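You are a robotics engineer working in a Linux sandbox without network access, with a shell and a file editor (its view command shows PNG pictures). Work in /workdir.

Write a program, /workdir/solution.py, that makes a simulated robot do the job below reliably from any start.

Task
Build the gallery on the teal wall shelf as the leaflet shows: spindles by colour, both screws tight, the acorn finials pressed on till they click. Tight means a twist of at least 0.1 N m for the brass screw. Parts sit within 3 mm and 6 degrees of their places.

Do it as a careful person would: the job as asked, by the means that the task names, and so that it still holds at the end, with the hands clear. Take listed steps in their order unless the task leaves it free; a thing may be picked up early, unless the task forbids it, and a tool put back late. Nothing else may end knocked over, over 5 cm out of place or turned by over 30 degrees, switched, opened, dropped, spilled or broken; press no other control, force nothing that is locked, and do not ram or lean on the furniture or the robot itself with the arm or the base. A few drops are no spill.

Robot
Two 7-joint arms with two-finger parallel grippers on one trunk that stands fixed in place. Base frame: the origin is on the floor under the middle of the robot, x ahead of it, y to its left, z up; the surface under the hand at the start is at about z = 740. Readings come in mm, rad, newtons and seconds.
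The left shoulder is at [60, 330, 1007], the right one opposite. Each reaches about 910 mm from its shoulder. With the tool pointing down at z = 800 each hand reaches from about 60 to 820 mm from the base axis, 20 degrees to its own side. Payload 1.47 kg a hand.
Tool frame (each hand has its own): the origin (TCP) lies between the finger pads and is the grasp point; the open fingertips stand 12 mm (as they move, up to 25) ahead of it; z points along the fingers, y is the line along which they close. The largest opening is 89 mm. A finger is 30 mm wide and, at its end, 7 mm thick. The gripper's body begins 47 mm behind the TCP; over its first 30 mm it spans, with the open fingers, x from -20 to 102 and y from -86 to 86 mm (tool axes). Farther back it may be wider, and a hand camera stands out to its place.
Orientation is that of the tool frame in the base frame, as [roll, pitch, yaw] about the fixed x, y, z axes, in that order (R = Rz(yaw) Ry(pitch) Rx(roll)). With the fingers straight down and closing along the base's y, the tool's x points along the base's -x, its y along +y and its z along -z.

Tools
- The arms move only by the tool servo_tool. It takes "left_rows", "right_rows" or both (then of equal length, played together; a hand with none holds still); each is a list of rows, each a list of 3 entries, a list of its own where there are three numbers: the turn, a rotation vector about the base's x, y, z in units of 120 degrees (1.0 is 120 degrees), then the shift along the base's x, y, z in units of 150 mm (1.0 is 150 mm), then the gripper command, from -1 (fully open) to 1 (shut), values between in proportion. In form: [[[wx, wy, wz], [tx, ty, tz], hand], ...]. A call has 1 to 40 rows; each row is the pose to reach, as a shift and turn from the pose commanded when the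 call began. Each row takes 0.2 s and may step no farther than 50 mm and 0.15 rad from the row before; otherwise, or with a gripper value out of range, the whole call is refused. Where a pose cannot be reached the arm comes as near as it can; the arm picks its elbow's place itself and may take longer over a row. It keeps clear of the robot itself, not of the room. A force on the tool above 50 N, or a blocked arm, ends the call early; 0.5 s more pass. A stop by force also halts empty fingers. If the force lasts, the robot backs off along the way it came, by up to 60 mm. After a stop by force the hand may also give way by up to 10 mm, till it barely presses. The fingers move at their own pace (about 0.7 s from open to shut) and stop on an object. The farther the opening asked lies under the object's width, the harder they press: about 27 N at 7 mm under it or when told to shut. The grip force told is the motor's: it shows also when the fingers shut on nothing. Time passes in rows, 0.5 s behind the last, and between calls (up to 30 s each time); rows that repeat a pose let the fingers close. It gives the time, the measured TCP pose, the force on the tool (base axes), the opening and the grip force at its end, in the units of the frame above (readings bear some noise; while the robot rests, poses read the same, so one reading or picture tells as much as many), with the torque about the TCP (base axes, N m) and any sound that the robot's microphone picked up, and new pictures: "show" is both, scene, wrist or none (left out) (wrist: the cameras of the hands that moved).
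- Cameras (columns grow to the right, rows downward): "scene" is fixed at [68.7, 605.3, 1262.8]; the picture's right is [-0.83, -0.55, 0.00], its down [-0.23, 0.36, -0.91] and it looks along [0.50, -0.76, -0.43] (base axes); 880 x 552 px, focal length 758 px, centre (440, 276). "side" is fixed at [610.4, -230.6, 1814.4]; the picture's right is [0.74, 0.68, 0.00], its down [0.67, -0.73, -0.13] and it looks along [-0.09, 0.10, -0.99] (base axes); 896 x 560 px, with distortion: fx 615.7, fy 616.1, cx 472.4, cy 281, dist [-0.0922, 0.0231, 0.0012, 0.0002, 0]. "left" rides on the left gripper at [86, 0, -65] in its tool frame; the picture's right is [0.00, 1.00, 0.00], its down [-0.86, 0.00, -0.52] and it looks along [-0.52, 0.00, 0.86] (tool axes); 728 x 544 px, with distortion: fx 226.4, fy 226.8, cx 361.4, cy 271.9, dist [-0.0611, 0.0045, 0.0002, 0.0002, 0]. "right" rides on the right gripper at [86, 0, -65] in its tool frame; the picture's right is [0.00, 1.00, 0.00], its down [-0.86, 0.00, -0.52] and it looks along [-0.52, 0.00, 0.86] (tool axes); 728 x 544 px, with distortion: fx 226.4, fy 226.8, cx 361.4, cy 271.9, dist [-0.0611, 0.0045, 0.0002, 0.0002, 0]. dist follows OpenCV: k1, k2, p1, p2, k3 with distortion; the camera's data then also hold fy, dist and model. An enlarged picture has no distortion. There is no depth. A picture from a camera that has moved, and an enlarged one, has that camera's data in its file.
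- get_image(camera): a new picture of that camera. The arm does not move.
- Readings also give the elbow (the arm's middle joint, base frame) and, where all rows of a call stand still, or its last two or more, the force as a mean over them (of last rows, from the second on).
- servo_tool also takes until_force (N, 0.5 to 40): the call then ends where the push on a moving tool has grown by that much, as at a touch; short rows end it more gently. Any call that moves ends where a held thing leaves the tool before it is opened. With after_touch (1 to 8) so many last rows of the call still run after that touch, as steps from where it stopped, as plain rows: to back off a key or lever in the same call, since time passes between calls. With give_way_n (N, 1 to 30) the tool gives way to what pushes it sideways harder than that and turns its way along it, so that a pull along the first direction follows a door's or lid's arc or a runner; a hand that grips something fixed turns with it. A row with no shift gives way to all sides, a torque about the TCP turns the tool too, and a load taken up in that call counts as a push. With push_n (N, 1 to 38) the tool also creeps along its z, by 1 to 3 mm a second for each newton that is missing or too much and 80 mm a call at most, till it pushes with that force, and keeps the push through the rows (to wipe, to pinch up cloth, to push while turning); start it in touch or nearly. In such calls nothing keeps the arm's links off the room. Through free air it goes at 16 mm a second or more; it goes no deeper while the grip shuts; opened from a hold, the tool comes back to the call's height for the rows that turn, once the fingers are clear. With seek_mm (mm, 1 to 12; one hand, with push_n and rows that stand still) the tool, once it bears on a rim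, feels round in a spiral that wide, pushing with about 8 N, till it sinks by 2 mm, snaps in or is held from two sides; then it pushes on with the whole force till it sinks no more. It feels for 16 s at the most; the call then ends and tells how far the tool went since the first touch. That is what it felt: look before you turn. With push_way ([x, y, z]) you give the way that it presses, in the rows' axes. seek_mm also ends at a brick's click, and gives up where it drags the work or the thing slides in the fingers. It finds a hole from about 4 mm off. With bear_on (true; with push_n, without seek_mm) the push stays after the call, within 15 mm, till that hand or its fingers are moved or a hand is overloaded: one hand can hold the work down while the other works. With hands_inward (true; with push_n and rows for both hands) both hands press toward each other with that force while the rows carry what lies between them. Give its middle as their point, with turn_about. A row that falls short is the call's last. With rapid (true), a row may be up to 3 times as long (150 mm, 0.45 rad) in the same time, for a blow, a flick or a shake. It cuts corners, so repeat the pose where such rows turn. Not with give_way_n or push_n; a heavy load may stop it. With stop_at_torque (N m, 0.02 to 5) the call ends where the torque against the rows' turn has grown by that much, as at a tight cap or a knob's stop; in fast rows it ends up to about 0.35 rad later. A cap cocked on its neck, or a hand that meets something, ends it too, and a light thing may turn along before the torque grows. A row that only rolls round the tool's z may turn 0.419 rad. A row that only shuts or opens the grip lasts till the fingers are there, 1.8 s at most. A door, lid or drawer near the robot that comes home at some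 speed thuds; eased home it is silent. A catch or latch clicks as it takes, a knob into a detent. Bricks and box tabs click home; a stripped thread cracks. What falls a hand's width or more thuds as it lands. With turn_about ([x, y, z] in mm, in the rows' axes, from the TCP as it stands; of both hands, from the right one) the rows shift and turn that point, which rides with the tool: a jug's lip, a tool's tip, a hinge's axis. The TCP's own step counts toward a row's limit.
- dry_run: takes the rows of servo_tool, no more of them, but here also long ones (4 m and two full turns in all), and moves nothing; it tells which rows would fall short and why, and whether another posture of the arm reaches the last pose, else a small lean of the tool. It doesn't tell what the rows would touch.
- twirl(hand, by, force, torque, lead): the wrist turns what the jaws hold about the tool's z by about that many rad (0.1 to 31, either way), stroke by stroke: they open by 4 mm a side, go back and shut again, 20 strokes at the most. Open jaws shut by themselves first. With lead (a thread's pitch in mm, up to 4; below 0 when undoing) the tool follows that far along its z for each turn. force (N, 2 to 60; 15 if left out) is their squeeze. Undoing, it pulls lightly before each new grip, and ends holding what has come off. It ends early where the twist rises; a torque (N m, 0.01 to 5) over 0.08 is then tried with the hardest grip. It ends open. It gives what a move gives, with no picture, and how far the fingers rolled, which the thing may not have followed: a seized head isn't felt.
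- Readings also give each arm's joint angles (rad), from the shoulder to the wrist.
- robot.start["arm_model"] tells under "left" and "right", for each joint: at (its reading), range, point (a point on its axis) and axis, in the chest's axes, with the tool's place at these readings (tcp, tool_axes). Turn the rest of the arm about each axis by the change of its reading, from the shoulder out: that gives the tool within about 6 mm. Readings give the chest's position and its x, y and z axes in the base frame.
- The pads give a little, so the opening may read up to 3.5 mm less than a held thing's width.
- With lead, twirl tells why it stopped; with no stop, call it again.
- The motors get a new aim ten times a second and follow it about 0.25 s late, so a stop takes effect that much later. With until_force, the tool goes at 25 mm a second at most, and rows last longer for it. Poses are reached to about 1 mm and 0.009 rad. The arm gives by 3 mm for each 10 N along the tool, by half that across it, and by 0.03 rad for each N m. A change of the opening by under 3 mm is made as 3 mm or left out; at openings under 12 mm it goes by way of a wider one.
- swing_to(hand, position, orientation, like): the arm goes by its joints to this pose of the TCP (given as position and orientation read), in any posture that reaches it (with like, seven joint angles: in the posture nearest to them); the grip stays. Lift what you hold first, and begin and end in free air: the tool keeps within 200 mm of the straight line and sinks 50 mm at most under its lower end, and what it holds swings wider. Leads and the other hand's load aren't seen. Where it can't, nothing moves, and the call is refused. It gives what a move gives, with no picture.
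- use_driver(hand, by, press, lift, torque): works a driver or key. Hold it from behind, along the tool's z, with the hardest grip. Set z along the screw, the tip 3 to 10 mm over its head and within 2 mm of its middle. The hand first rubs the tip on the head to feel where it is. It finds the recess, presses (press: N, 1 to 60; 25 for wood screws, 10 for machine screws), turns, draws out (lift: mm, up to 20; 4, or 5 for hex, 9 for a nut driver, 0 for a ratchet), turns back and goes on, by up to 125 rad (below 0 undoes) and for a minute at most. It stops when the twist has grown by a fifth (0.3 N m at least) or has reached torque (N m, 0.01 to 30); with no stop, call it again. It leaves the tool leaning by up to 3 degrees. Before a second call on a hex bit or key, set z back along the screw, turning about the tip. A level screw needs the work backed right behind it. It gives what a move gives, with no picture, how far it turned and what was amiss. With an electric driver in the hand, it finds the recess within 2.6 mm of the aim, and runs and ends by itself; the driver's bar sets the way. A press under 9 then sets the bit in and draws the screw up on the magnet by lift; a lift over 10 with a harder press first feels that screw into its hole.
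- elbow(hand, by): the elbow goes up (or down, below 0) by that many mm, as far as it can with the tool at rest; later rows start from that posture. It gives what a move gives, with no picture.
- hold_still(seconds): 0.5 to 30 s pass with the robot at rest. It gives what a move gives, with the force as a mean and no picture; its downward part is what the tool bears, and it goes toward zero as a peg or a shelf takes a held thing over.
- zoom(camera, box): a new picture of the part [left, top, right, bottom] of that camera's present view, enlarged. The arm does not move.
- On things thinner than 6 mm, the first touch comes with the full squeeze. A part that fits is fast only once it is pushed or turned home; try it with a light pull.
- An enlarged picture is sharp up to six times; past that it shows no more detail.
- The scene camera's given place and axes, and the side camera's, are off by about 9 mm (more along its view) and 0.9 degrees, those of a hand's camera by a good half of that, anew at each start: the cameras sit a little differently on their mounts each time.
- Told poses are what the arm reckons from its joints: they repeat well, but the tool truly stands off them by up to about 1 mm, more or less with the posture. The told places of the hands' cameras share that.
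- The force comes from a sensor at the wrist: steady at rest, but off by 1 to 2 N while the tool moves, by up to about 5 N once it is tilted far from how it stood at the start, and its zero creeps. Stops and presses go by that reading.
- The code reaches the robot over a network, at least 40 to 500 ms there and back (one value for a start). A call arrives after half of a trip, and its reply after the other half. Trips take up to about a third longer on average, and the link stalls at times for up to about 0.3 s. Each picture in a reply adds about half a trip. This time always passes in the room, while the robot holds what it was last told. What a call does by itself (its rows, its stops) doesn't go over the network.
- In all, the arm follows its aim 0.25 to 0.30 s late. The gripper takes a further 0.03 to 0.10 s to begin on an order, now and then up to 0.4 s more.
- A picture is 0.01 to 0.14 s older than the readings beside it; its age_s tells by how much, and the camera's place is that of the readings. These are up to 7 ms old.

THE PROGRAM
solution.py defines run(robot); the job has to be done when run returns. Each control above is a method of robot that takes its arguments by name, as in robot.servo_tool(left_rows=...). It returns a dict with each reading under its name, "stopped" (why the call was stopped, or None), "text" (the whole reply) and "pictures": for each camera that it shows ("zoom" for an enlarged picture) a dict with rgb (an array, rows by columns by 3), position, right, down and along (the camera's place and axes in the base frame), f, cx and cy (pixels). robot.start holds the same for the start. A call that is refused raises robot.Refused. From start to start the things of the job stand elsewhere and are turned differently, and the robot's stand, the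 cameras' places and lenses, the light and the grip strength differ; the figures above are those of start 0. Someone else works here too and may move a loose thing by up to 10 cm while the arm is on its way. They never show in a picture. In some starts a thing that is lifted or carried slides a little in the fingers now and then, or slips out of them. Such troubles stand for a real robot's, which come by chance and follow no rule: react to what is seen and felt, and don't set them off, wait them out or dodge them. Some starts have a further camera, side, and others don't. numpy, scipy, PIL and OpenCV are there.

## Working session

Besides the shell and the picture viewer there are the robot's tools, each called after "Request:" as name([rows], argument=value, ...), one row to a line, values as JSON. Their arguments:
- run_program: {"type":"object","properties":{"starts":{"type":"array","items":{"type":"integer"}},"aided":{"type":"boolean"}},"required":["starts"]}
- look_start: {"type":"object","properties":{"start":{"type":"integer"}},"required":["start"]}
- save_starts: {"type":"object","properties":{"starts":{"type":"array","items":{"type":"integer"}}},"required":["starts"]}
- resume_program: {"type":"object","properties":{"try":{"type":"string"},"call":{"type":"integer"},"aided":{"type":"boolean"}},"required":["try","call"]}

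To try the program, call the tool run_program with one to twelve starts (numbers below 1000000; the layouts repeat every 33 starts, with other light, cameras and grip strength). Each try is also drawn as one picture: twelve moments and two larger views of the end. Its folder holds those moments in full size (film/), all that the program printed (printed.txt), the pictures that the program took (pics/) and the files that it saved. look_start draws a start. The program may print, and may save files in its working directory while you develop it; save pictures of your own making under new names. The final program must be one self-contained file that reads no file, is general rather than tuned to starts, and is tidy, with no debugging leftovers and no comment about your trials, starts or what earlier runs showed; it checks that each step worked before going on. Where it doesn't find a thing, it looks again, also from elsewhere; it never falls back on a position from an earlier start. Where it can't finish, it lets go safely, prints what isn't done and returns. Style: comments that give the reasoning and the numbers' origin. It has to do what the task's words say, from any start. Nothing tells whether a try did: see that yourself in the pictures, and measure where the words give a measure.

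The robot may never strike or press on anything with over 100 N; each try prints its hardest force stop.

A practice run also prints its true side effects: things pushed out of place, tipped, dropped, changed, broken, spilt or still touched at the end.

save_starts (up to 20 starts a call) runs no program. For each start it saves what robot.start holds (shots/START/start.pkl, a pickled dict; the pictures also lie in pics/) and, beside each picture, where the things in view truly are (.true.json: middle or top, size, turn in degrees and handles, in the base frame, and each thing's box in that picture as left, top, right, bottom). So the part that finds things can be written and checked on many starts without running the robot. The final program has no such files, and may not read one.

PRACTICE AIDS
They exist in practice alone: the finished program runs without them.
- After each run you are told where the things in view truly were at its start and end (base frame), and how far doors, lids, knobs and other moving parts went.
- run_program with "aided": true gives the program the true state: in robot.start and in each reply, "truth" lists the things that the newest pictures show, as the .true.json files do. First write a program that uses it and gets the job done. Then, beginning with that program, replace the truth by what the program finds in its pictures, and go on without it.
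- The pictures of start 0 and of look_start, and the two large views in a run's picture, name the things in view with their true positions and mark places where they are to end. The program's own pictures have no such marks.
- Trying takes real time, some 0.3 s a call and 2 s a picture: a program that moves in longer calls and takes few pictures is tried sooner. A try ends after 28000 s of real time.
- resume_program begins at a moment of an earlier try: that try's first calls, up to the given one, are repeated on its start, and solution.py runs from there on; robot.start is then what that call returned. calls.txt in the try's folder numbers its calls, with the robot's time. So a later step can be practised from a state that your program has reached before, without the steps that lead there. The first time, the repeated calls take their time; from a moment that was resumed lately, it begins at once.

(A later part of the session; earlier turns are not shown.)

```bash
cd /workdir; cat src/g_plan.py
```

```text
# ---------------------------------------------------------------------------------------------
# Choosing hand and grip
# ---------------------------------------------------------------------------------------------

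class Hold:
    """A grip across a part's axis: `width` lies between the pads along the stretch `zone` of that axis.

    `faces` lists in degrees the turns about the axis that give the same grip; a turned part has any.
    """

    def __init__(self, width, zone, faces=None, price=0.0):
        self.width, self.zone, self.price = width, zone, price
        self.faces = None if faces is None else np.array(faces) * DEG

    def bases(self, shape, pose):
        """The frames from which `grips` count, one for each way round that the part can be taken."""
        level = np.arctan2(pose[2, 1], pose[2, 0] + 1e-3)
        spins = level + np.arange(24) * 15 * DEG if self.faces is None else self.faces
        return [pose @ frame(rz(spin)) for spin in spins]

    @functools.lru_cache(None)
    def grips(self, lean):
        """The costs and tool poses of the grips with the fingers at this lean to the axis, cheapest first."""
        axes, tip = tool_axes(0, lean), finger_tip(self.width)
        across, along = (v.ravel() for v in np.meshgrid(np.arange(-18, 18.1, 1.5), np.arange(-8, 24.1, 0.75)))
        poses = np.tile(frame(axes), (len(across), 1, 1))
        poses[:, :3, 3] = np.mean(self.zone) * UP - np.stack([across, 0 * across, tip - along], 1) @ axes.T
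        x, _, z = ((np.linspace(*self.zone, 12)[:, None] * UP - poses[:, None, :3, 3]) @ axes).T
        depth = np.minimum(FINGER_HALF_WIDTH - np.abs(x), np.minimum(tip - z, z - tip + PAD_LENGTH))
        # The part should lie well inside the pads, but not so deep that the hand is in its way.
        costs = self.price + 3 * (1 - np.clip(depth / 5, 0, 1).mean(0)) + 0.015 * np.abs(across) + 0.01 * np.abs(along - 14)
        firm = np.flatnonzero(((depth > 2).mean(0) > 0.1) & (depth.max(0) > 2.5))
        firm = firm[costs[firm].argsort()]
        return costs[firm], poses[firm]


class EndHold(Hold):
    """A grip on both ends of a lying part, for where a wall leaves no room at its side."""

    def bases(self, shape, pose):
        yaws = azimuth(pose[:3, 2]) + np.array([0.5, -0.5]) * np.pi
        return [frame(rz(yaw), apply(pose, shape.middle)) for yaw in yaws if abs(pose[2, 2]) < 0.2]


# The first hold of each part is the one in which it is built in; the others only serve to move it.
HOLDS = {
    POST: [Hold(22, (58, 85), faces=(0, 90, 180, 270)), Hold(22, (20, 80), faces=(0, 90, 180, 270))],
    FERRULE: [Hold(22, (0, FERRULE_HEIGHT)), EndHold(FERRULE_HEIGHT, (-4, 8), price=2)],
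    SPINDLE: [Hold(18, (44, 52))],
    RAIL: [Hold(24, (0, RAIL_HEIGHT), faces=(90, 270))],
    SCREW: [Hold(11, (SHANK, 25.3)), EndHold(SCREW_LENGTH, (0, 1.5), price=2)],
    FINIAL: [Hold(21.2, (0, 8.7)), EndHold(29, (-3, 0), price=1)]}
# The tilts in degrees at which each can be put down. A ferrule let go at under 57 tips onto its face.
LAID_DOWN = {POST: [90], FERRULE: [0, 35, 90], SPINDLE: [90], RAIL: [0], SCREW: [83], FINIAL: [0, 95]}
LEANS = np.array([0, 15, 30, 45, 60, 68, 75, 90, 105, -15, -30]) * DEG
SLACK = 4.0  # a side, when the fingers let go


class Seat:
    """A part's place. `entry` is how far over its end position its foot meets the rim; a bare spot has none."""

    def __init__(self, kind, pose, entry=0.0):
        self.kind, self.pose, self.entry = kind, pose, entry
        # The finial's rim is the screw's head, which is narrower than the fingers stand apart.
        self.floor = apply(pose, kind.shape.points)[:, 2].min() + entry * (kind is not FINIALS)
        self.thing = None


class Errand:
    """One part's way: the hand, the tool's poses and postures at both ends, and the opening to come with."""

    def __init__(self, arm, thing, hold, cost, pick, place):
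        self.arm, self.thing, self.hold, self.cost = arm, thing, hold, cost
        self.pick, self.q_pick, self.opening = pick
        self.seat, self.place, self.q_place = place


def widened(solids, margin):
    """Grown sideways only, since the fingers have to come close to what a thing rests on."""
    level = np.sqrt(1 - np.minimum(solids.poses[:, 2, :3] ** 2, 1))
    return Solids(solids.poses, solids.halves + margin * level, solids.drums)


def ways_to_hold(arm, hold, shape, poses, lean, skew, near=None):
    """The bases of the part at these poses that the arm reaches, each with its cost and its pose's index."""
    found = []
    for index, pose in enumerate(poses):
        for base in hold.bases(shape, pose):
            tool = base @ hold.grips(lean)[1][0]
            # The fingers must close nearly level and not point up, and the camera must not be slung under them.
            if abs(tool[2, 1]) < skew and tool[2, 2] < 0.3 and tool[2, 0] > -0.72:
                tilt = np.arctan2(tool[2, 0], -tool[2, 2])
                cost = arm.posture(tool, near, pull=0.06)[1] + max(0.5 * tilt, -1.2 * tilt) + 4 * abs(tool[2, 1])
                found.append((cost, base, index))
    return sorted((way for way in found if way[0] < np.inf), key=lambda way: way[0])


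def reachable(arm, pose, solids):
    """A posture for the pose from which the hand can also go straight up, or None."""
    q, _ = arm.posture(pose)
    if q is not None and arm.link_room(q, solids) > 0 and arm.follow(pose, shifted(pose, 60 * UP), q) is not None:
        return q
    return None


def first_clear(poses, opening, solids):
    """The index of the first pose at which the hand has room, or None."""
    points, gaps = hand_points(opening)
    solids, left = solids.near(apply(poses[0], (20, 0, -90)), 220), np.arange(len(poses))
    while len(left):
        room = solids.distance(apply(poses[left[0]], points)) - gaps
        worst = room.argmin()
        if room[worst] > 0.8:
            return left[0]
        # The same point of the hand rules out most of the other poses at little cost.
        left = left[solids.distance(poses[left, :3, :3] @ points[worst] + poses[left, :3, 3]) - gaps[worst] > 0.81]
    return None


def hidden_share(arm, tool, shape, pose, solids):
    """How much of the part other things hide from the camera while the hand is just above this pose."""
    core = apply(pose, shape.core)
    return float(solids.hide(core[solids.distance(core) > 0], arm.eye_pose(tool)[:3, 3] + 5 * UP).mean())


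def best_pick(arm, thing, width, costs, grips, ways, solids):
    """The cheapest grip that has room: its cost, the grip, and the tool's pose, posture and opening."""
    best = np.inf, None, None
    for crowding, gap, margin in ((0, 6, 5), (0.7, 4, 2.5), (2, 2.5, 1)):
        around = widened(solids, margin) + thing.solids
        for base_cost, base, _ in ways:
            within = base_cost + crowding + costs < best[0]
            i = first_clear(base @ grips[within], width + 2 * gap, around) if within.any() else None
            q = None if i is None else reachable(arm, base @ grips[i], solids)
            if q is not None:
                pose = base @ grips[i]
                cost = base_cost + crowding + costs[i] + 2 * hidden_share(arm, pose, thing.shape, thing.pose, solids)
                best = min(best, (cost, grips[i], (pose, q, width + 2 * gap)), key=lambda option: option[0])
    return best


def best_place(arm, seats, width, grip, ways, solids):
    """The cheapest way to bring that grip to one of the seats: its cost, and the seat, pose and posture."""
    best = np.inf, None
    for crowding, margin in ((0, 5), (0.7, 2)):
        around = widened(solids, margin)
        for base_cost, base, index in ways:
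            seat, pose = seats[index], base @ grip
            if base_cost + crowding < best[0] and hand_room(pose, width + 2 * SLACK, around) > 0.8:
                q, lift = reachable(arm, pose, solids), (seat.entry + 3) * UP
                hidden = hidden_share(arm, shifted(pose, lift), seat.kind.shape, shifted(seat.pose, lift), solids)
                if q is not None and base_cost + crowding + 5 * hidden < best[0]:
                    best = base_cost + crowding + 5 * hidden, (seat, pose, q)
    return best


def plan_errand(arms, thing, holds, seats, solids):
    """The cheapest way to take the thing to one of the seats in one grip, or None."""
    shape, options, best = thing.shape, [], None
    poses = [thing.pose] + [thing.pose @ frame(ry(np.pi), FERRULE_HEIGHT * UP)] * (shape is FERRULE)  # either end up
    plumb = np.round(angle_between(thing.pose[:3, 2], UP) / DEG) * DEG  # the lean with the fingers straight down
    for arm, hold, lean in itertools.product(arms, holds, {*LEANS, plumb}):
        picks = ways_to_hold(arm, hold, shape, poses, lean, 0.3, arm.joints)
        places = ways_to_hold(arm, hold, shape, [seat.pose for seat in seats], lean, 0.1) if picks else []
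        if places:
            costs, grips = hold.grips(lean)
            _, base, index = places[0]
            high = fingertip_height(base @ grips, hold.width) > seats[index].floor + 1.3
            if high.any():
                options.append((picks[0][0] + costs[high][0] + places[0][0], arm, hold, costs[high], grips[high], picks, places))
    for least, arm, hold, costs, grips, picks, places in sorted(options, key=lambda option: option[0]):
        if best is not None and least > best.cost:
            break
        pick_cost, grip, pick = best_pick(arm, thing, hold.width, costs, grips, picks, solids)
        if pick is not None:
            place_cost, place = best_place(arm, seats, hold.width, grip, places, solids)
            if place is not None and (best is None or pick_cost + place_cost < best.cost):
                best = Errand(arm, thing, hold, pick_cost + place_cost, pick, place)
    return best


def spare_seats(world, thing):
    """Poses on a free spot of the board, near the robot, where the thing can be put down and taken anew."""
    grid = np.stack(np.meshgrid(np.arange(-125, 126, 25), np.arange(-350, 351, 25), [BOARD_THICKNESS]), -1)
    spots = apply(world.board, grid.reshape(-1, 3))
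    solids = world.solids(thing)
    room = solids.distances(spots + 8 * UP)[solids.poses[:, 2, 3] > world.board_top].min(0) - thing.shape.radius
    spot = spots[(np.linalg.norm(spots[:, :2] - (480, 0), axis=1) / 100 + np.maximum(50 - room, 0) / 8).argmin()]
    return [[Seat(thing.kind, thing.kind.resting(tilt * DEG, yaw, spot))
             for yaw in (np.arange(12) * 30 * DEG if tilt > 0 or thing.shape is RAIL else [0])]
            for tilt in LAID_DOWN[thing.shape]]


def plan(arms, thing, seats, world):
    """An errand to one of the seats or, if no good grip serves at both ends, to a spare spot on the way."""
    solids = world.solids(thing)
    direct = plan_errand(arms, thing, HOLDS[thing.shape][:1], seats, solids)
    if direct is not None and (direct.cost < 6.5 or thing.set_aside):
        return direct
    found = [direct]
    for spots in spare_seats(world, thing):
        errand = plan_errand(arms, thing, HOLDS[thing.shape], spots, solids)
        if errand is not None:
            errand.cost += 2.5 + 4 * (thing.shape is FERRULE) * (1 - errand.seat.pose[2, 2])  # on its side it may roll
            found.append(errand)
    return min(filter(None, found), key=lambda errand: errand.cost, default=None)


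def leaflet_steps(shelf):
    """The seats in the leaflet's order; within one step the order is free."""
    row, ends = PITCH * np.arange(-2, 3), (-POST_Y, POST_Y)
    post_top = POST_LENGTH - TENON
    rail_top = post_top + RAIL_HEIGHT

    def seats(kinds, ys, z, entry):
        return [Seat(kind, shelf @ frame(origin=(0, y, z)), entry) for kind, y in zip(itertools.cycle(kinds), ys)]

    return [seats([POSTS], ends, -TENON, TENON),
            seats([FERRULES], row, -RECESS, RECESS),
            seats([BLUE, ORANGE, YELLOW, ORANGE], row, FERRULE_HEIGHT - RECESS - SPINDLE_PIN, SPINDLE_PIN),
            seats([RAILS], [0], post_top, 7),
            seats([SCREWS], ends, post_top, RAIL_HEIGHT),
            seats([FINIALS], ends, rail_top, SCREW_LENGTH - SHANK)]
```

```bash
cd /workdir; cat src/h_job.py; cat dev/hooks.py dev/main.py dev/lg.sh dev/t_m.py dev/ld.py dev/mkworld.py dev/t_plan.py; cat build.py
```

```text
# ---------------------------------------------------------------------------------------------
# The job
# ---------------------------------------------------------------------------------------------

ALONG_X = np.array([-20, 0, 20, 160, 180, 200]) * DEG  # hand yaws that lay the picture's long side along the board


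def tool_for(seat_pose, shape, held, tool):
    """The pose nearest to `tool` that has the held part at the seat."""
    part = tool @ held
    axis = np.cross(part[:3, 2], seat_pose[:3, 2])
    part = turned(part, unit(axis) * angle_between(part[:3, 2], seat_pose[:3, 2]), part[:3, 3])
    if shape.profile is None:
        period = 2 * np.pi / len(HOLDS[shape][0].faces)
        twist = azimuth((inverse(part) @ seat_pose)[:, 0])
        part = part @ frame(rz((twist + period / 2) % period - period / 2))
    return frame(part[:3, :3], seat_pose[:3, 3]) @ inverse(held)


def furthest_move(shape, a, b):
    """How far the part's outline lies apart at two poses; a turned part may spin."""
    points = shape.points * ((1, 1, 1) if shape.profile is None else (0, 0, 1))
    return float(np.linalg.norm(apply(a, points) - apply(b, points), axis=1).max())


class Job:
    def __init__(self, robot):
        self.left, self.right = self.arms = [Arm(robot, "left"), Arm(robot, "right")]
        self.world, self.steps = None, []

    # ----- getting to know the place

    def survey(self, arm, solids):
        """Four pictures from above that cover this arm's half of the board and the table around it."""
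        views = []
        for x, y in ((-110, 70), (90, 70), (90, 340), (-110, 340)):
            centre = apply(self.world.shelf, (x, arm.side * y, -SHELF_HEIGHT))
            arm.look_from_above(centre, 340, solids, yaws=ALONG_X)
            views.append(arm.look_at(centre, 175))
        arm.park(solids)
        return views

    def get_ready(self):
        ground = unknown_ground()
        self.left.park(ground)
        self.right.look_from_above(np.array([520, -80, 770.0]), 370, ground, yaws=ALONG_X)
        shelf = find_shelf(self.right.look_at(np.array([560, -80, 770.0]), 420))
        self.world = world = World(calibrate(self.right, shelf))
        views = self.survey(self.right, ground)
        self.left.mount.offset = world.shelf[:3, 3] - calibrate(self.left, world.shelf)[:3, 3]
        views += self.survey(self.left, ground)
        world.find_board(views)
        world.find_long(RAILS, views, world.shelf[:3, 3], 400)
        world.find_long(DRIVERS, views, world.shelf[:3, 3], 400)
        world.find_long(LEAFLETS, views, apply(world.shelf, (330, 0, 0)), 200)
        world.find_small(views)
        self.steps = leaflet_steps(world.shelf)

    def make_way_for(self, arm):
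        (self.left if arm is self.right else self.right).park(self.world.solids())

    # ----- taking a part

    def inspect(self, errand):
        """Looks at the errand's part from above, where it may have been moved; gives it and a close picture."""
        arm, world, place = errand.arm, self.world, errand.thing.middle
        arm.look_from_above(place, 210, world.solids(), near=errand.q_pick)
        world.observe([arm.look_at(place, NUDGE)])
        thing = min(world.loose(errand.thing.kind), key=lambda t: np.linalg.norm(t.middle - place), default=None)
        if thing is None or np.linalg.norm(thing.middle - place) > 30:
            raise Trouble(f"the {errand.thing.kind.name} is not where it was")
        thing.set_aside = errand.thing.set_aside
        view = arm.look_at(thing.middle, thing.shape.radius + 10)
        world.judge(thing, [view])
        log('inspect', thing.kind.name, thing.middle, thing.pose[:3, 2], np.array(thing.debug), 'moved', thing.middle - place)
        return thing, view

    def approach(self, arm, thing, seats, from_above):
        """Brings the open fingers over the part and measures it from there; gives the errand to go by."""
        world = self.world
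        for _ in range(3):
            errand = plan([arm], thing, seats, world)
            if errand is None:
                raise Trouble(f"no grip on the {thing.kind.name} has room")
            log('plan', arm.name, type(errand.hold).__name__, '%.1f' % errand.cost, errand.pick[:3, 3], yt(errand.pick), errand.opening, '->', errand.seat.pose[:3, 3], yt(errand.place))
            top = apply(thing.pose, thing.shape.points)[:, 2].max()
            above = shifted(errand.pick, (top + 15 - fingertip_height(errand.pick, errand.opening)) * UP)
            arm.set_grip(errand.opening)
            arm.travel(above, arm.posture(above, errand.q_pick, pull=2)[0], world.solids())
            view, before = arm.look_at(thing.middle, thing.shape.radius + 10), thing.pose
            others = world.solids(thing).near(thing.middle, 150)
            thing.pose = fit(thing.shape, before, [from_above, view], (2, 2, 0.7, 0.05, 0.05, 0.1), others=others)
            share = agreement(thing.shape, thing.pose, [view], others, 0.6)
            log('approach', thing.middle, thing.pose[:3, 2], share, furthest_move(thing.shape, before, thing.pose))
            if share[0] < 0.5:
                raise Trouble(f"the {thing.kind.name} is not under the fingers")
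            if furthest_move(thing.shape, before, thing.pose) < 2:
                break
        errand.pick = shifted(errand.pick, (thing.middle - apply(before, thing.shape.middle)) * (1, 1, 0))
        return errand

    def pick(self, errand):
        """Takes the part and lifts it clear; gives its pose in the tool frame."""
        arm, thing, above = errand.arm, errand.thing, errand.arm.aimed
        if arm.line(errand.pick, 8, until_force=4):
            if arm.pose[2, 3] - errand.pick[2, 3] > 2.5:
                arm.move(above)
                raise Trouble(f"the fingers met something at the {thing.kind.name}")
            arm.move(shifted(arm.aimed, 0.7 * UP))
        arm.set_grip(0)
        if abs(arm.opening - errand.hold.width) > 3:
            arm.set_grip(errand.opening)
            arm.move(above)
            raise Trouble(f"the fingers did not get the {thing.kind.name}")
        held = inverse(arm.pose) @ thing.pose
        if (errand.place @ held)[:3, 2] @ errand.seat.pose[:3, 2] < 0:  # a ferrule goes in either end up
            held = held @ frame(ry(np.pi), FERRULE_HEIGHT * UP)
        arm.load = apply(held, thing.shape.points)
        self.world.things.remove(thing)
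        arm.move(shifted(arm.aimed, 40 * UP), 10)
        return held

    # ----- putting it in

    def measure_held(self, view, shape, held):
        """The held part's pose in the tool frame. It may have slid, and then it has slid down."""
        tool, found = view.tool, []
        for slide in (0, 2, 4, 6, 8):
            guess = shifted(tool @ held, -slide * UP)
            pose = fit(shape, guess, [view], (0.8, 0.8, 0.8, 0.02, 0.03, 0.02), axes=tool[:3, :3])
            found.append((agreement(shape, pose, [view])[0] - 0.005 * slide, pose))
        share, pose = max(found, key=lambda f: f[0])
        log('held', np.array([f[0] for f in found]), (inverse(tool) @ pose)[:3, 3] - held[:3, 3], turn_between(held, inverse(tool) @ pose) / DEG)
        return inverse(tool) @ pose

    def measure_seat(self, view, seat, hiding):
        """The seat's pose as this picture shows it, from the shelf or the part that it lies in."""
        below = {SPINDLE: FERRULE, SCREW: RAIL, FINIAL: RAIL}.get(seat.kind.shape)
        near = [thing for thing in self.world.things if thing.seat is not None]
        base = min((t for t in near if t.shape is below), key=lambda t: np.linalg.norm(t.middle - seat.pose[:3, 3]), default=None)
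        shape, pose = (SHELF, self.world.shelf) if base is None else (base.shape, base.pose)
        others = sum((thing.solids for thing in near if thing is not base), hiding)
        seen = fit(shape, pose, [view], (1.5, 1.5, 0.6, 0.003, 0.003, 0.005), others=others, pivot=seat.pose[:3, 3])
        found = seen @ inverse(pose) @ seat.pose
        log('seat', agreement(shape, seen, [view], others), found[:3, 3] - seat.pose[:3, 3], turn_between(seat.pose, found) * 1e3)
        return found

    def let_go(self, errand, pose):
        arm, thing = errand.arm, errand.thing
        arm.set_grip(errand.hold.width + 2 * SLACK)
        arm.load, thing.pose = np.zeros((0, 3)), pose
        self.world.things.append(thing)
        top = apply(pose, thing.shape.points)[:, 2].max()
        arm.move(shifted(arm.aimed, (top + 15 - fingertip_height(arm.pose, arm.opening)) * UP), 15)

    def set_aside(self, errand, held):
        arm = errand.arm
        over = shifted(errand.place, 25 * UP)
        arm.travel(over, arm.posture(over, errand.q_place, pull=2)[0], self.world.solids())
        arm.line(shifted(errand.place, -1 * UP), 5, until_force=3)
        errand.thing.set_aside = True
        self.let_go(errand, arm.pose @ held)

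    def insert(self, errand, held):
        arm, seat, shape = errand.arm, errand.seat, errand.thing.shape
        goal = tool_for(seat.pose, shape, held, errand.place)
        over = shifted(goal, (seat.entry + 20) * UP)
        arm.travel(over, arm.posture(over, errand.q_place, pull=2)[0], self.world.solids())
        rim = seat.pose[:3, 3] + seat.entry * UP
        for gap in (4, 2):
            view = arm.look(np.vstack([apply(arm.pose @ held, shape.points), rim + 30 * np.vstack([np.eye(3), -np.eye(3)])[[0, 1, 3, 4]]]))
            held = self.measure_held(view, shape, held)
            seen = self.measure_seat(view, seat, shape.solids.grown(0.5).moved(view.tool @ held))
            goal = tool_for(seen, shape, held, goal)
            arm.move(shifted(goal, (seat.entry + gap) * UP), 6)
        log('residual', arm.pose[:3, 3] - arm.aimed[:3, 3])
        arm.line(shifted(goal, -2 * UP), 3, until_force=18 if shape is FINIAL else 5)
        log('INSERTED', seat.kind.name, (arm.pose @ held)[:3, 3] - seen[:3, 3], arm.value('wrist_force'))
        if (arm.pose @ held)[2, 3] - seen[2, 3] > 1.5:
            arm.look_at(rim, 30)
            arm.servo([arm.aimed] * 3, push_n=10, seek_mm=3, push_way=[0, 0, -1])
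            log('SEEK', (arm.pose @ held)[:3, 3] - seen[:3, 3], arm.reading['text'][-300:])
        self.let_go(errand, seat.pose)
        seat.thing, errand.thing.seat = errand.thing, seat
        arm.look_at(rim, 50)

    def tighten(self, seat):
        pass

    def fetch(self, seats):
        """Brings one part to one of these seats, or a step nearer to it."""
        world, errands = self.world, []
        for kind in dict.fromkeys(seat.kind for seat in seats):
            for thing in world.loose(kind):
                errands.append(plan(self.arms, thing, [seat for seat in seats if seat.kind is kind], world))
        errand = min(filter(None, errands), key=lambda e: e.cost - 3 * e.thing.set_aside, default=None)
        if errand is None:
            raise Trouble("no part in reach")
        self.make_way_for(errand.arm)
        thing, view = self.inspect(errand)
        errand = self.approach(errand.arm, thing, [seat for seat in seats if seat.kind is thing.kind], view)
        held = self.pick(errand)
        if errand.seat.entry:
            self.insert(errand, held)
        else:
            self.set_aside(errand, held)

    def build(self):
        for step in self.steps:
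            troubles = 0
            while any(seat.thing is None for seat in step):
                checkpoint(self)
                try:
                    self.fetch([seat for seat in step if seat.thing is None])
                except Trouble as trouble:
                    log('TROUBLE', trouble)
                    troubles += 1
                    if troubles > 2 or any(len(arm.load) for arm in self.arms):
                        raise
        checkpoint(self)
import pickle as _pk, time as _time
_LOG=open('log.txt','w',buffering=1);_N=[0];_CALLS=[0];_ROBOT=[None];_T=[0.];_TRUTH=[None]
np.set_printoptions(precision=2,suppress=True,linewidth=200)
def log(*a): print(f'[{_CALLS[0]:3d} {_T[0]:6.1f}]',*a,file=_LOG)
_vi=View.__init__
def _view_init(self,picture,arm):
    _vi(self,picture,arm);self.n=_N[0];_N[0]+=1
    pic={k:v for k,v in picture.items() if k!='rgb'}
    _pk.dump(dict(jpg=cv2.imencode('.webp',picture['rgb'],[cv2.IMWRITE_WEBP_QUALITY,101])[1],pic=pic,name=arm.name,tool=arm.told_pose,opening=arm.opening,correction=arm.mount.correction,offset=arm.mount.offset,gains=arm.mount.gains,truth=arm.reading.get('truth'),call=_CALLS[0]),open(f'v{self.n:03d}.pkl','wb'))
    log('view',self.n,arm.name,'f',round(self.f))
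View.__init__=_view_init
_call=Arm.call
def _logged_call(self,control,**a):
    _CALLS[0]+=1;c0=_time.process_time()
    try: r=_call(self,control,**a)
    except Trouble as e:
        log('  REFUSED',control,e);raise
    _T[0]=r['t'];_TRUTH[0]=r.get('truth',_TRUTH[0])
    if control!='zoom':
        R=self.told_pose
        rows=a.get(self.name+'_rows')
        extra=[l for l in r['text'].split('\n') if not l.startswith(('t:','left_','right_','chest','left joints','right joints','stopped'))]
        log('  ',self.name[0],control,len(rows) if rows else '',{k:v for k,v in a.items() if k not in('hand','position','orientation','like','left_rows','right_rows')} or '','p',self.pose[:3,3].round(1),'yaw %.0f tilt %.0f'%(azimuth(np.cross(R[:3,1],-UP))/DEG,np.arctan2(R[2,0],-R[2,2])/DEG),'w',self.opening,self.value('grasp_force'),'F',self.value('wrist_force'),'T',self.value('ft_torque'),'q',self.joints,(r['stopped'] or '')[:90],extra or '')
    return r
Arm.call=_logged_call
def yt(p): return 'yaw %.0f tilt %.0f'%(azimuth(np.cross(p[:3,1],-UP))/DEG,np.arctan2(p[2,0],-p[2,2])/DEG)
def checkpoint(job):
    w=job.world;seats=[s for st in job.steps for s in st]
    d=dict(shelf=w.shelf,board=w.board,things=[(t.kind.name,t.pose,t.merit,t.set_aside,seats.index(t.seat) if t.seat else None) for t in w.things],
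      arms=[(a.mount.correction,a.mount.offset,a.mount.gains,a.aim,a.grip,a.lens,a.camera,a.shoulder) for a in job.arms],calls=_CALLS[0],n=_N[0],extra=[getattr(s,'done',False) for s in seats])
    _pk.dump(d,open(f'cp{_CALLS[0]:04d}.pkl','wb'));log('CHECKPOINT',_CALLS[0],sum(s.thing is not None for s in seats),'cpu %.0f'%_time.process_time())
def restore(robot,f):
    d=_pk.load(open(f,'rb'));job=Job.__new__(Job);job.arms=[]
    for name,v in zip(('left','right'),d['arms']):
        a=Arm.__new__(Arm);a.robot,a.name,a.side=robot,name,1 if name=='left' else -1
        a.mount=Mount(v[2]);a.mount.correction,a.mount.offset=v[:2];a.aim,a.grip,a.lens,a.camera,a.shoulder=v[3:];a.load=np.zeros((0,3));a.reading={};job.arms.append(a)
    job.left,job.right=job.arms;job.world=w=World(d['shelf']);w.board=d['board'];job.steps=leaflet_steps(w.shelf);seats=[s for st in job.steps for s in st]
    K={k.name:k for k in SMALL_KINDS+LONG_KINDS}
    for n,p,m,sa,si in d['things']:
        t=Thing(K[n],p);t.merit,t.set_aside=m,sa;w.things.append(t)
        if si is not None: t.seat=seats[si];t.seat.thing=t
    for s,x in zip(seats,d['extra']): s.done=x
    _CALLS[0]=d['calls'];_N[0]=d['n']
    for a in job.arms: a.call('hold_still',seconds=0.5)
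    return job
def run(robot):
    job=Job(robot)
    try:
        job.get_ready();job.build()
    except Trouble as t:
        log('FAILED',t);print('FAILED',t)
#!/bin/bash
# lg.sh RUN FROMCALL [TOCALL] [all]
awk -v a=${2:-0} -v b=${3:-99999} '{s=substr($0,2);n=s+0; if(substr($0,1,1)!="["||(n>=a&&n<=b))print}' /workdir/runs/$1/log.txt | sed 's/ q \[[^]]*\]//; s/np.float64//g; s/  */ /g; s/\[ /[/g; s/\(\.[0-9][0-9]\)[0-9][0-9]*/\1/g' | if [ -z "$4" ]; then grep -v -E "servo_tool [0-9]+ p.*\] *$|swing_to.*\] *$| view [0-9]"; else cat; fi | cut -c1-${W:-220}
import sys
sys.path.insert(0,'/workdir/dev')
from ld import *
from mont import mont
run=sys.argv[1];ns=[int(x) for x in sys.argv[2].split(',')];cols=int(sys.argv[3]) if len(sys.argv)>3 else 2;sc=float(sys.argv[4]) if len(sys.argv)>4 else 1
mont([load(run,n).rgb for n in ns],cols,'/workdir/pics/m.png',sc,ns)
import pickle,glob,types,cv2,numpy as np
import lib
from lib import *
np.set_printoptions(precision=2,suppress=True,linewidth=200)
@functools.lru_cache(None)
def gains_of(i,name): return white_balance(pickle.load(open(f'/workdir/shots/{i}/start.pkl','rb'))['pictures'][name]['rgb'])
def load(run,n):
    d=pickle.load(open(f'/workdir/runs/{run}/v{n:03d}.pkl','rb'))
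    m=Mount(d['gains'] if 'gains' in d else gains_of(int(run.split('start')[1]),d['name']));m.correction,m.offset=d['correction'],d['offset']
    arm=types.SimpleNamespace(mount=m,told_pose=d['tool'],opening=d['opening'])
    v=View(dict(d['pic'],rgb=cv2.imdecode(d['jpg'],1)),arm);v.truth=d['truth'];v.name=d['name'];v.n=n
    return v
def draw(v,items,im=None):
    im=v.rgb.copy() if im is None else im
    for it in items:
        shape,pose=it[:2];col=it[2] if len(it)>2 else (255,0,0)
        P,T,_=v.outline(shape,pose)
        for a,b in zip(v.project(P-T*.3),v.project(P+T*.3)): cv2.line(im,tuple((a*16).astype(int).tolist()),tuple((b*16).astype(int).tolist()),col,1,cv2.LINE_AA,4)
    return im
def shelf_of(run): return pickle.load(open(f'/workdir/runs/{run}/shelf.pkl','rb'))
SV=[7,8,9,10,17,18,19,20]
def mosaic(views,shelf,z,xr=(-260,300),yr=(-540,540),step=0.6):
    X,Y=np.meshgrid(np.arange(xr[1],xr[0],-step),np.arange(yr[1],yr[0],-step),indexing='ij')
    G=apply(shelf,np.stack([X,Y,0*X+z],-1));best=np.full(X.shape,1e9);out=np.zeros(X.shape+(3,),np.uint8)
    for v in views:
        d=np.linalg.norm((G-v.eye)[...,:2],axis=-1);px=v.project(G);d[~v.shows(G)|(px[...,1]>470)]+=1e9
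        m=d<best;out[m]=sample(v.rgb,px)[m];best=np.minimum(best,d)
    return out
def gridded(im,xr,yr,step,every=50):
    im=im.copy()
    for x in range(-1000,1000,every):
        r=int((xr[1]-x)/step)
        if 0<=r<im.shape[0]: im[r,::3]=(255,0,255);cv2.putText(im,str(x),(2,r-2),0,.4,(255,0,255))
        c=int((yr[1]-x)/step)
        if 0<=c<im.shape[1]: im[::3,c]=(255,0,255);cv2.putText(im,str(x),(c+2,12),0,.4,(255,0,255))
    return im
import sys,time
sys.path.insert(0,'/workdir/dev')
from ld import *
KINDS={k.name:k for k in SMALL_KINDS+LONG_KINDS}
def world_of(run):
    import os
    f=f'/workdir/runs/{run}/world.pkl'
    if not os.path.exists(f):
        vs=[load(run,n) for n in SV];S=shelf_of(run);w=World(S);w.find_board(vs)
        for k in LONG_KINDS: w.find_long(k,vs,*((apply(S,(330,0,0)),200) if k is LEAFLETS else (apply(S,(0,0,0)),400)))
        w.find_small(vs)
        pickle.dump((w.shelf,w.board,[(t.kind.name,t.pose,t.merit) for t in w.things]),open(f,'wb'))
    S,B,T=pickle.load(open(f,'rb'));w=World(S);w.board=B
    for n,p,m in T:
        t=Thing(KINDS[n],p);t.merit=m;w.things.append(t)
    return w
def arms_of(i):
    r=types.SimpleNamespace(start=pickle.load(open(f'/workdir/shots/{i}/start.pkl','rb')))
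    return [Arm(r,n) for n in('left','right')]
def yt(p): return 'yaw %4.0f tilt %4.0f'%(azimuth(np.cross(p[:3,1],-UP))/DEG,np.arctan2(p[2,0],-p[2,2])/DEG)
from mkworld import *
for i in sys.argv[1:]:
    w=world_of('009_start'+i);arms=arms_of(int(i));print('start',i,w.shelf[:3,3]);T=0;out=[]
    for step in leaflet_steps(w.shelf):
        for k in dict.fromkeys(s.kind for s in step):
            for t in w.loose(k):
                t0=time.time();free=[s for s in step if s.kind is k and s.thing is None];e=plan(arms,t,free,w);T+=time.time()-t0
                head=f'  {k.name:14s} {(t.middle-w.shelf[:3,3]).round()} tilt {np.arccos(t.pose[2,2])/DEG:3.0f}'
                if e is not None and not e.seat.entry:
                    print(head,'RELAY',e.arm.name[0],'%.1f'%e.cost,type(e.hold).__name__,yt(e.pick),'open',e.opening,'->',(e.seat.pose[:3,3]-w.shelf[:3,3]).round(),yt(e.place))
                    t.pose=e.seat.pose;t.set_aside=True;e=plan(arms,t,free,w);head='      then'
                if e is None or not e.seat.entry:
                    print(head,'NO PLAN');s=[s for s in step if s.kind is k and s.thing is None][0]
                else:
                    s=e.seat
                    if len(sys.argv)==2 or e.cost>4.5: print(head,e.arm.name[0],'%.1f'%e.cost,yt(e.pick),'open',e.opening,'->',(s.pose[1,3]-w.shelf[1,3]).round(),yt(e.place),e.q_pick,e.q_place)
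                s.thing=t;t.seat=s;t.pose=s.pose
    print('  time %.0f'%T)
import sys,glob
src=''.join(open(f).read() for f in sorted(glob.glob('/workdir/src/*.py')))
open('/workdir/lib.py','w').write(src)
for f in sys.argv[1:]: src+='\n\n'+open(f).read()
compile(src,'solution.py','exec')
open('/workdir/solution.py','w').write(src)
```

```bash
cd /workdir; ls runs | tail -8; ls runs/011_start9 | grep -v '^v' | tr '\n' ' '; echo; sed -n 1,3p runs/011_start9/calls.txt | cut -c1-200; grep -E "CHECKPOINT|TROUBLE|FAILED|INSERTED|SEEK" runs/011_start9/log.txt | cut -c1-170; tail -3 runs/011_start9/calls.txt | cut -c1-200;  grep -E "CHECKPOINT|TROUBLE|FAILED|INSERTED|SEEK" runs/011_start14/log.txt | cut -c1-170
```

```text
009_start2
009_start7
009_start8
009_start9
010_start14
010_start9
011_start14
011_start9
calls.txt cp0053.pkl cp0073.pkl cp0095.pkl cp0113.pkl cp0131.pkl cp0154.pkl cp0177.pkl cp0199.pkl cp0222.pkl cp0246.pkl cp0268.pkl film film.png log.txt pics printed.txt solution.py 
1 3.8 s swing_to
2 5.5 s servo_tool
3 5.6 s zoom
[ 53   83.0] CHECKPOINT 53 0 cpu 35
[ 70  135.8] INSERTED post [-0.01  0.25 -0.12] [-1.2  0.4  3. ]
[ 73  138.4] CHECKPOINT 73 1 cpu 39
[ 90  161.4] INSERTED post [ 0.39  0.53 12.53] [-0.6  0.3  0.3]
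[ 92  166.2] SEEK [ 0.65  0.04 -1.06] 2.269, -4.363]
[ 95  168.8] CHECKPOINT 95 2 cpu 43
[110  194.3] INSERTED ferrule [ 0.2  -0.57 -0.22] [-1.3  0.6  3. ]
[113  196.5] CHECKPOINT 113 3 cpu 52
[128  221.2] INSERTED ferrule [-0.24 -0.2  -0.4 ] [-0.2  0.2  0.8]
[131  223.4] CHECKPOINT 131 4 cpu 61
[151  255.4] INSERTED ferrule [ 0.37  0.1  -0.34] [0.1 0.3 1.9]
[154  257.7] CHECKPOINT 154 5 cpu 67
[173  287.4] INSERTED ferrule [1.13 0.58 3.25] [-0.2  0.1  0.4]
[175  305.4] SEEK [-0.09 -0.19 -1.25] 0.065, 0.976, -1.471]
[177  308.4] TROUBLE the right hand did not arrive: out of reach
[177  308.4] CHECKPOINT 177 5 cpu 74
[196  340.0] INSERTED ferrule [ 0.09 -0.03 -0.46] [-0.7  0.9  2.6]
[199  342.2] CHECKPOINT 199 6 cpu 78
[219  376.2] INSERTED ferrule [-0.19 -0.1  -0.64] [-1.1 -0.3  2.3]
[222  378.4] CHECKPOINT 222 7 cpu 84
[242  411.7] INSERTED blue spindle [-0.27 -0.85  7.11] [-0.1 -0.6  0.8]
[244  430.1] SEEK [ 0.74 -0.73 -5.49] 0.026, 2.231, 0.007, 1.276, 0.141]
[246  433.4] TROUBLE the left hand did not arrive: out of reach
[246  433.4] CHECKPOINT 246 7 cpu 90
[264  464.6] INSERTED orange spindle [ 0.62 -0.32 22.37] [0.1 0.  0.5]
[266  482.4] SEEK [ 3.1  -4.64 16.26] .026, 2.231, 0.007, 1.276, 0.143]
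[268  485.5] TROUBLE the left hand did not arrive: out of reach
[268  485.5] CHECKPOINT 268 7 cpu 99
[276  500.3] TROUBLE the fingers met something at the blue spindle
[276  500.3] FAILED the fingers met something at the blue spindle
274 494.9 s zoom
275 499.1 s servo_tool
276 500.3 s servo_tool
[ 55   88.4] CHECKPOINT 55 0 cpu 37
[ 70  141.3] INSERTED post [ 0.17  0.73 -1.1 ] [-0.4  0.5  1.3]
[ 73  144.6] CHECKPOINT 73 1 cpu 41
[ 93  175.1] INSERTED post [-0.24  0.12 12.92] [-0.1  0.1  0.3]
[ 95  179.7] SEEK [ 0.76  0.11 -0.87] .491, -4.014]
[ 98  182.2] CHECKPOINT 98 2 cpu 44
[115  211.4] INSERTED ferrule [0.31 0.56 0.27] [-1.6 -0.4  3.3]
[118  213.6] CHECKPOINT 118 3 cpu 55
[137  248.8] INSERTED ferrule [ 0.61  0.06 -0.07] [-0.6 -0.3  2.8]
[140  250.9] CHECKPOINT 140 4 cpu 66
[159  287.9] INSERTED ferrule [ 0.52  0.08 -0.09] [-1.3 -0.9  3. ]
[162  290.1] CHECKPOINT 162 5 cpu 77
[180  328.1] INSERTED ferrule [ 0.74  0.37 -0.25] [-0.9 -0.5  2.6]
[183  330.3] CHECKPOINT 183 6 cpu 90
[198  357.2] INSERTED ferrule [ 0.4   0.02 -2.83] [-0.5  0.1 -0.4]
[201  359.4] CHECKPOINT 201 7 cpu 101
[221  398.6] INSERTED blue spindle [ 0.33  0.12 -0.03] [0.7 0.6 0.9]
[224  401.4] CHECKPOINT 224 8 cpu 109
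[241  432.4] INSERTED orange spindle [-0.35  0.46  6.34] [-0.3  1.1  0. ]
[243  436.4] SEEK [-0.36  0.26 -2.75] [2.269, -4.363]
[246  439.1] CHECKPOINT 246 9 cpu 116
[263  472.0] INSERTED yellow spindle [-0.16  0.34  6.34] [0.3 1.3 0.6]
[265  490.4] SEEK [-0.29 -1.56 -4.35] .367, 0.021, 2.231, 0.01, 1.278, 0.143]
[267  493.6] TROUBLE the left hand did not arrive: out of reach
[267  493.6] CHECKPOINT 267 9 cpu 126
[288  530.5] INSERTED yellow spindle [-0.29  0.25  9.07] [-0.7  0.  -0.5]
[290  548.9] SEEK [ 0.54 -0.37 -2.21]  1.581, 0.009, 0.944, -1.965]
[292  552.1] TROUBLE the right hand did not arrive: out of reach
[292  552.1] CHECKPOINT 292 9 cpu 131
[308  576.4] INSERTED yellow spindle [ 0.19 -0.1  -1.36] [-0.3 -0.4  0.5]
[311  579.2] CHECKPOINT 311 10 cpu 135
[328  611.5] INSERTED orange spindle [ 0.51  0.12 11.66] [-0.1 -0.1 -0.3]
[330  616.3] SEEK [ -2.77  -0.92 -13.14] 94, -5.061]
[333  619.1] CHECKPOINT 333 11 cpu 142
[337  627.4] TROUBLE the blue spindle is not where it was
[337  627.4] FAILED the blue spindle is not where it was
```

```bash
cd /workdir; W=210 dev/lg.sh 011_start14 208 246 all | grep -v " view "
```

```text
the right tool went since the first touch: [0.6, 1.1, -13.9]
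chest position: [-0.0, 0.0, 1007.0]
chest axes: [[1.0, 0.0, 0.0], [0.0, 1.0, 0.0], [0.0, 0.0, 1.0]]
stopped in row 3 (right hand): it sank and bears again, or is held from two sides; the commanded pose is now the measured one
[208 377.7] l servo_tool 1 p [458.4 201.5 905.6] yaw 15 tilt 19 w 29.9 0.1 F [0. -0.2 0. ] T [0.03 -0.01 0. ] 
[209 379.0] l servo_tool 3 p [517.2 217.1 877.9] yaw 23 tilt 0 w 29.9 0.0 F [0.7 0.5 0.7] T [-0.08 0.1 0. ] 
[210 379.0] approach [517.05 216.99 796.49] [0. 0. 1.] ((0.93), (192.34)) 1.67
[211 383.0] l servo_tool 9 {'until_force': 4} p [517.3 216.8 808.8] yaw 23 tilt 0 w 29.9 0.2 F [0.3 0.4 0. ] T [-0.06 0.05 -0.01] 
[212 384.2] l servo_tool 1 p [517.1 216.7 809. ] yaw 23 tilt 0 w 17.7 28.0 F [0.2 0.2 0.1] T [-0.03 0.03 -0.01] 
[213 385.8] l servo_tool 4 p [516.2 217.4 848.6] yaw 23 tilt 0 w 17.7 27.7 F [0.3 0.3 0.1] T [-0.04 0.05 -0.01] 
[214 387.4] l servo_tool 3 p [516.8 217.3 928.1] yaw 23 tilt 0 w 17.7 28.0 F [0.3 0.4 -0.2] T [-0.06 0.06 -0.02] 
[215 390.8] l swing_to p [609.5 10. 928.5] yaw -120 tilt 0 w 17.7 28.1 F [0.2 0.4 0.2] T [-0.06 0.03 -0.01] 
[216 392.2] l servo_tool 3 p [610. 10. 857.8] yaw -120 tilt 0 w 17.7 27.2 F [0.3 0.4 -0.2] T [-0.06 0.04 -0.01] 
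[217 392.2] held [0.86 0.85 0.63 0.54 0.44] [0.6 0.54 -0.17] [-0.2 -0. -0.01]
[217 392.2] seat ((0.77), (138.39)) [0.14 -1.02 0.02] [0.26 -0.13 -0. ]
[218 394.1] l servo_tool 3 p [610.2 9.5 842. ] yaw -120 tilt 0 w 17.7 28.0 F [0.7 0.3 0.4] T [-0.04 0.1 -0.01] 
[219 394.1] held [0.9 0.85 0.51 0.5 0.48] [-0.01 -0.04 -0.15] [-0.06 0.04 0. ]
[219 394.1] seat ((0.68), (105.47)) [-0.03 -0.98 -0.01] [0.22 -0.09 -0.01]
[220 395.5] l servo_tool 1 p [610.3 9.7 839.8] yaw -120 tilt 0 w 17.7 28.5 F [0.4 0. 0.1] T [0.01 0.05 -0.01] 
[220 395.5] residual [-0.03 0.06 -0.14]
[221 398.6] l servo_tool 10 {'until_force': 5} p [610.6 10. 812.9] yaw -120 tilt 0 w 17.7 27.7 F [0.7 0.6 0.9] T [-0.07 0.06 0. ] stopped in row 10 (left hand): the force on the tool changed by as much as was a
[221 398.6] INSERTED blue spindle [0.33 0.12 -0.03] [0.7 0.6 0.9]
[222 399.7] l servo_tool 1 p [610.5 10.1 812.8] yaw -120 tilt 0 w 26.0 0.2 F [0.4 0.3 0.2] T [-0.05 0.05 -0.01] 
[223 401.4] l servo_tool 5 p [609.9 10.2 883.7] yaw -120 tilt 0 w 26.5 0.2 F [0.1 0.6 -0.1] T [-0.09 0.01 -0.01] 
[224 401.4] CHECKPOINT 224 8 cpu 109
[225 406.1] l swing_to p [588.5 307.2 905.5] yaw -90 tilt 19 w 26.5 0.1 F [0.9 1. 0.2] T [-0.13 0.12 -0.06] 
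[227 406.1] inspect orange spindle [587.16 246.82 794.76] [0. 0.01 1. ] [1. 165.19 0.28] moved [-0.49 -0.06 0.01]
[227 406.1] plan left Hold 0.4 [587.3 247.11 808.5 ] yaw -120 tilt 2 30 -> [610.08 -34. 755.26] yaw -90 tilt 1
[228 411.8] l servo_tool 1 p [588.5 307.2 905.5] yaw -90 tilt 19 w 30.4 0.1 F [0.8 1. 0.1] T [-0.14 0.12 -0.05] 
[229 413.5] l servo_tool 5 p [586.9 247.7 877.5] yaw -120 tilt 1 w 30.4 0.0 F [0.1 0.5 0.4] T [-0.07 0.02 0. ] 
[230 413.5] approach [587.55 247.23 795.66] [-0. -0. 1.] ((0.97), (195.93)) 1.45
[231 417.5] l servo_tool 9 {'until_force': 4} p [587.1 247.7 808.6] yaw -120 tilt 1 w 29.9 0.0 F [0.4 0.4 0.4] T [-0.07 0.05 -0.01] 
[232 418.8] l servo_tool 1 p [587.1 247.7 808.6] yaw -120 tilt 1 w 17.7 27.8 F [0.1 0.4 0.3] T [-0.06 0.01 -0.01] 
[233 420.3] l servo_tool 4 p [586.9 247.6 848.4] yaw -120 tilt 2 w 17.7 27.5 F [0.1 0.6 0.1] T [-0.08 0.02 -0.01] 
[234 421.7] l servo_tool 3 p [587.3 247.6 928. ] yaw -120 tilt 2 w 17.7 28.3 F [0.3 0.4 0.1] T [-0.05 0.04 0. ] 
[235 424.4] l swing_to p [609.6 -32.3 928.3] yaw -90 tilt 2 w 17.7 28.0 F [0.3 0.7 0. ] T [-0.1 0.04 -0.01] 
[236 426.3] l servo_tool 2 p [609.1 -34.5 859.5] yaw -90 tilt 2 w 17.7 28.2 F [0.4 0.5 0. ] T [-0.08 0.06 -0.01] 
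[237 426.3] held [0.93 0.72 0.64 0.45 0.49] [-1.38 0.79 0.25] [-0.1 -0.87 0.03]
[237 426.3] seat ((0.88), (141.50)) [1.75 0.57 0.05] [0.37 0.01 0.02]
[238 428.2] l servo_tool 3 p [611.7 -33.6 843.3] yaw -90 tilt 3 w 17.7 27.1 F [0.1 0.5 0.2] T [-0.07 0.01 -0.01] 
[239 428.2] held [0.95 0.7 0.68 0.5 0.5 ] [-0.15 0.52 0.95] [-0.02 0.2 0.04]
[239 428.2] seat ((0.87), (113.97)) [1.57 0.45 -0. ] [0.26 0.07 0. ]
[240 429.7] l servo_tool 1 p [612.3 -34.6 842.1] yaw -90 tilt 3 w 17.7 28.0 F [0.4 0.1 0. ] T [-0.02 0.06 -0.01] 
[240 429.7] residual [0. -0.46 0.14]
[241 432.4] l servo_tool 10 {'until_force': 5} p [612.1 -33.6 821.3] yaw -90 tilt 2 w 17.7 27.7 F [-0.3 1.1 0. ] T [-0.09 0.01 -0.01] stopped in row 10 (left hand): the force on the tool changed by as much as w
[241 432.4] INSERTED orange spindle [-0.35 0.46 6.34] [-0.3 1.1 0. ]
[243 436.4] l servo_tool 3 {'push_n': 10, 'seek_mm': 3, 'push_way': [0, 0, -1]} p [612.5 -33.8 812.2] yaw -90 tilt 2 w 17.7 28.0 F [-0.3 0.7 0.8] T [-0.08 0. 0. ] stopped in row 3 (left hand): it sank and bears
[243 436.4] SEEK [-0.36 0.26 -2.75] [2.26, -4.36]
the left tool went since the first touch: [-0.2, 0.5, -9.6]
chest position: [-0.0, 0.0, 1007.0]
chest axes: [[1.0, 0.0, 0.0], [0.0, 1.0, 0.0], [0.0, 0.0, 1.0]]
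stopped in row 3 (left hand): it sank and bears again, or is held from two sides; the commanded pose is now the measured one
[244 437.4] l servo_tool 1 p [612.5 -33.8 812.1] yaw -90 tilt 2 w 26.0 0.1 F [0.4 0.3 0.2] T [-0.04 0.07 -0.01] 
[245 439.1] l servo_tool 5 p [612.4 -33.4 884.5] yaw -90 tilt 2 w 26.0 0.1 F [0.2 0.3 0.2] T [-0.05 0.02 -0.01] 
[246 439.1] CHECKPOINT 246 9 cpu 116
right_elbow: [27.0, -285.1, 1299.0]
left joints allow a turn about the tool's z of: [1.57, -5.06]
the left tool went since the first touch: [-1.1, -0.8, -2.2]
chest position: [-0.0, 0.0, 1007.0]
chest axes: [[1.0, 0.0, 0.0], [0.0, 1.0, 0.0], [0.0, 0.0, 1.0]]
right_elbow: [268.2, -260.0, 1207.9]
right joints allow a turn about the tool's z of: [5.58, -1.57]
the right tool went since the first touch: [-0.7, -0.8, -2.3]
chest position: [-0.1, 0.0, 1007.0]
chest axes: [[1.0, 0.0, 0.00], [0.0, 1.0, 0.0], [-0.00, 0.0, 1.0]]
the right tool went since the first touch: [-2.4, -0.6, -22.5]
chest position: [-0.0, 0.0, 1007.0]
chest axes: [[1.0, 0.0, 0.0], [0.0, 1.0, 0.0], [0.0, 0.0, 1.0]]
stopped in row 3 (right hand): it sank and bears again, or is held from two sides; the commanded pose is now the measured one
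```

```bash
cd /workdir; grep -A1 residual runs/011_start*/log.txt | grep -v '^--' | cut -d: -f2- | cut -c1-110 | grep residual | awk '{$1=$1};1' | tr '\n' ';'
```

```text
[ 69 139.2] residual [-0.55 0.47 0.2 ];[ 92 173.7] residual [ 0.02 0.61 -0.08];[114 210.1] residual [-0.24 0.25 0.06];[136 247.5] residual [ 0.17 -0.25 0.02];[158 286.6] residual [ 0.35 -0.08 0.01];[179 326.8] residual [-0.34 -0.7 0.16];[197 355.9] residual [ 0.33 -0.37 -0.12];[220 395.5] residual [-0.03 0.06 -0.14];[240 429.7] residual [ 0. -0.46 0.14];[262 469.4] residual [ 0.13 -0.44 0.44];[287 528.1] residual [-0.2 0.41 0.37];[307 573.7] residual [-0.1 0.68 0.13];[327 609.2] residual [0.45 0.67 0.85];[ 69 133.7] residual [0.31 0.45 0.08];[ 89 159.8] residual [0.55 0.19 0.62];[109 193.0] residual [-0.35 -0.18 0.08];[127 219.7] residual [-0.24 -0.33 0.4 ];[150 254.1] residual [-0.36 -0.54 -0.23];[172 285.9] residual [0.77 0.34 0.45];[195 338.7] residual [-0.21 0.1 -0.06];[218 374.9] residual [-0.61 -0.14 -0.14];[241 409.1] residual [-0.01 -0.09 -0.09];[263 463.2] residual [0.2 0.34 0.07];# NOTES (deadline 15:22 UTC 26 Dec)
```

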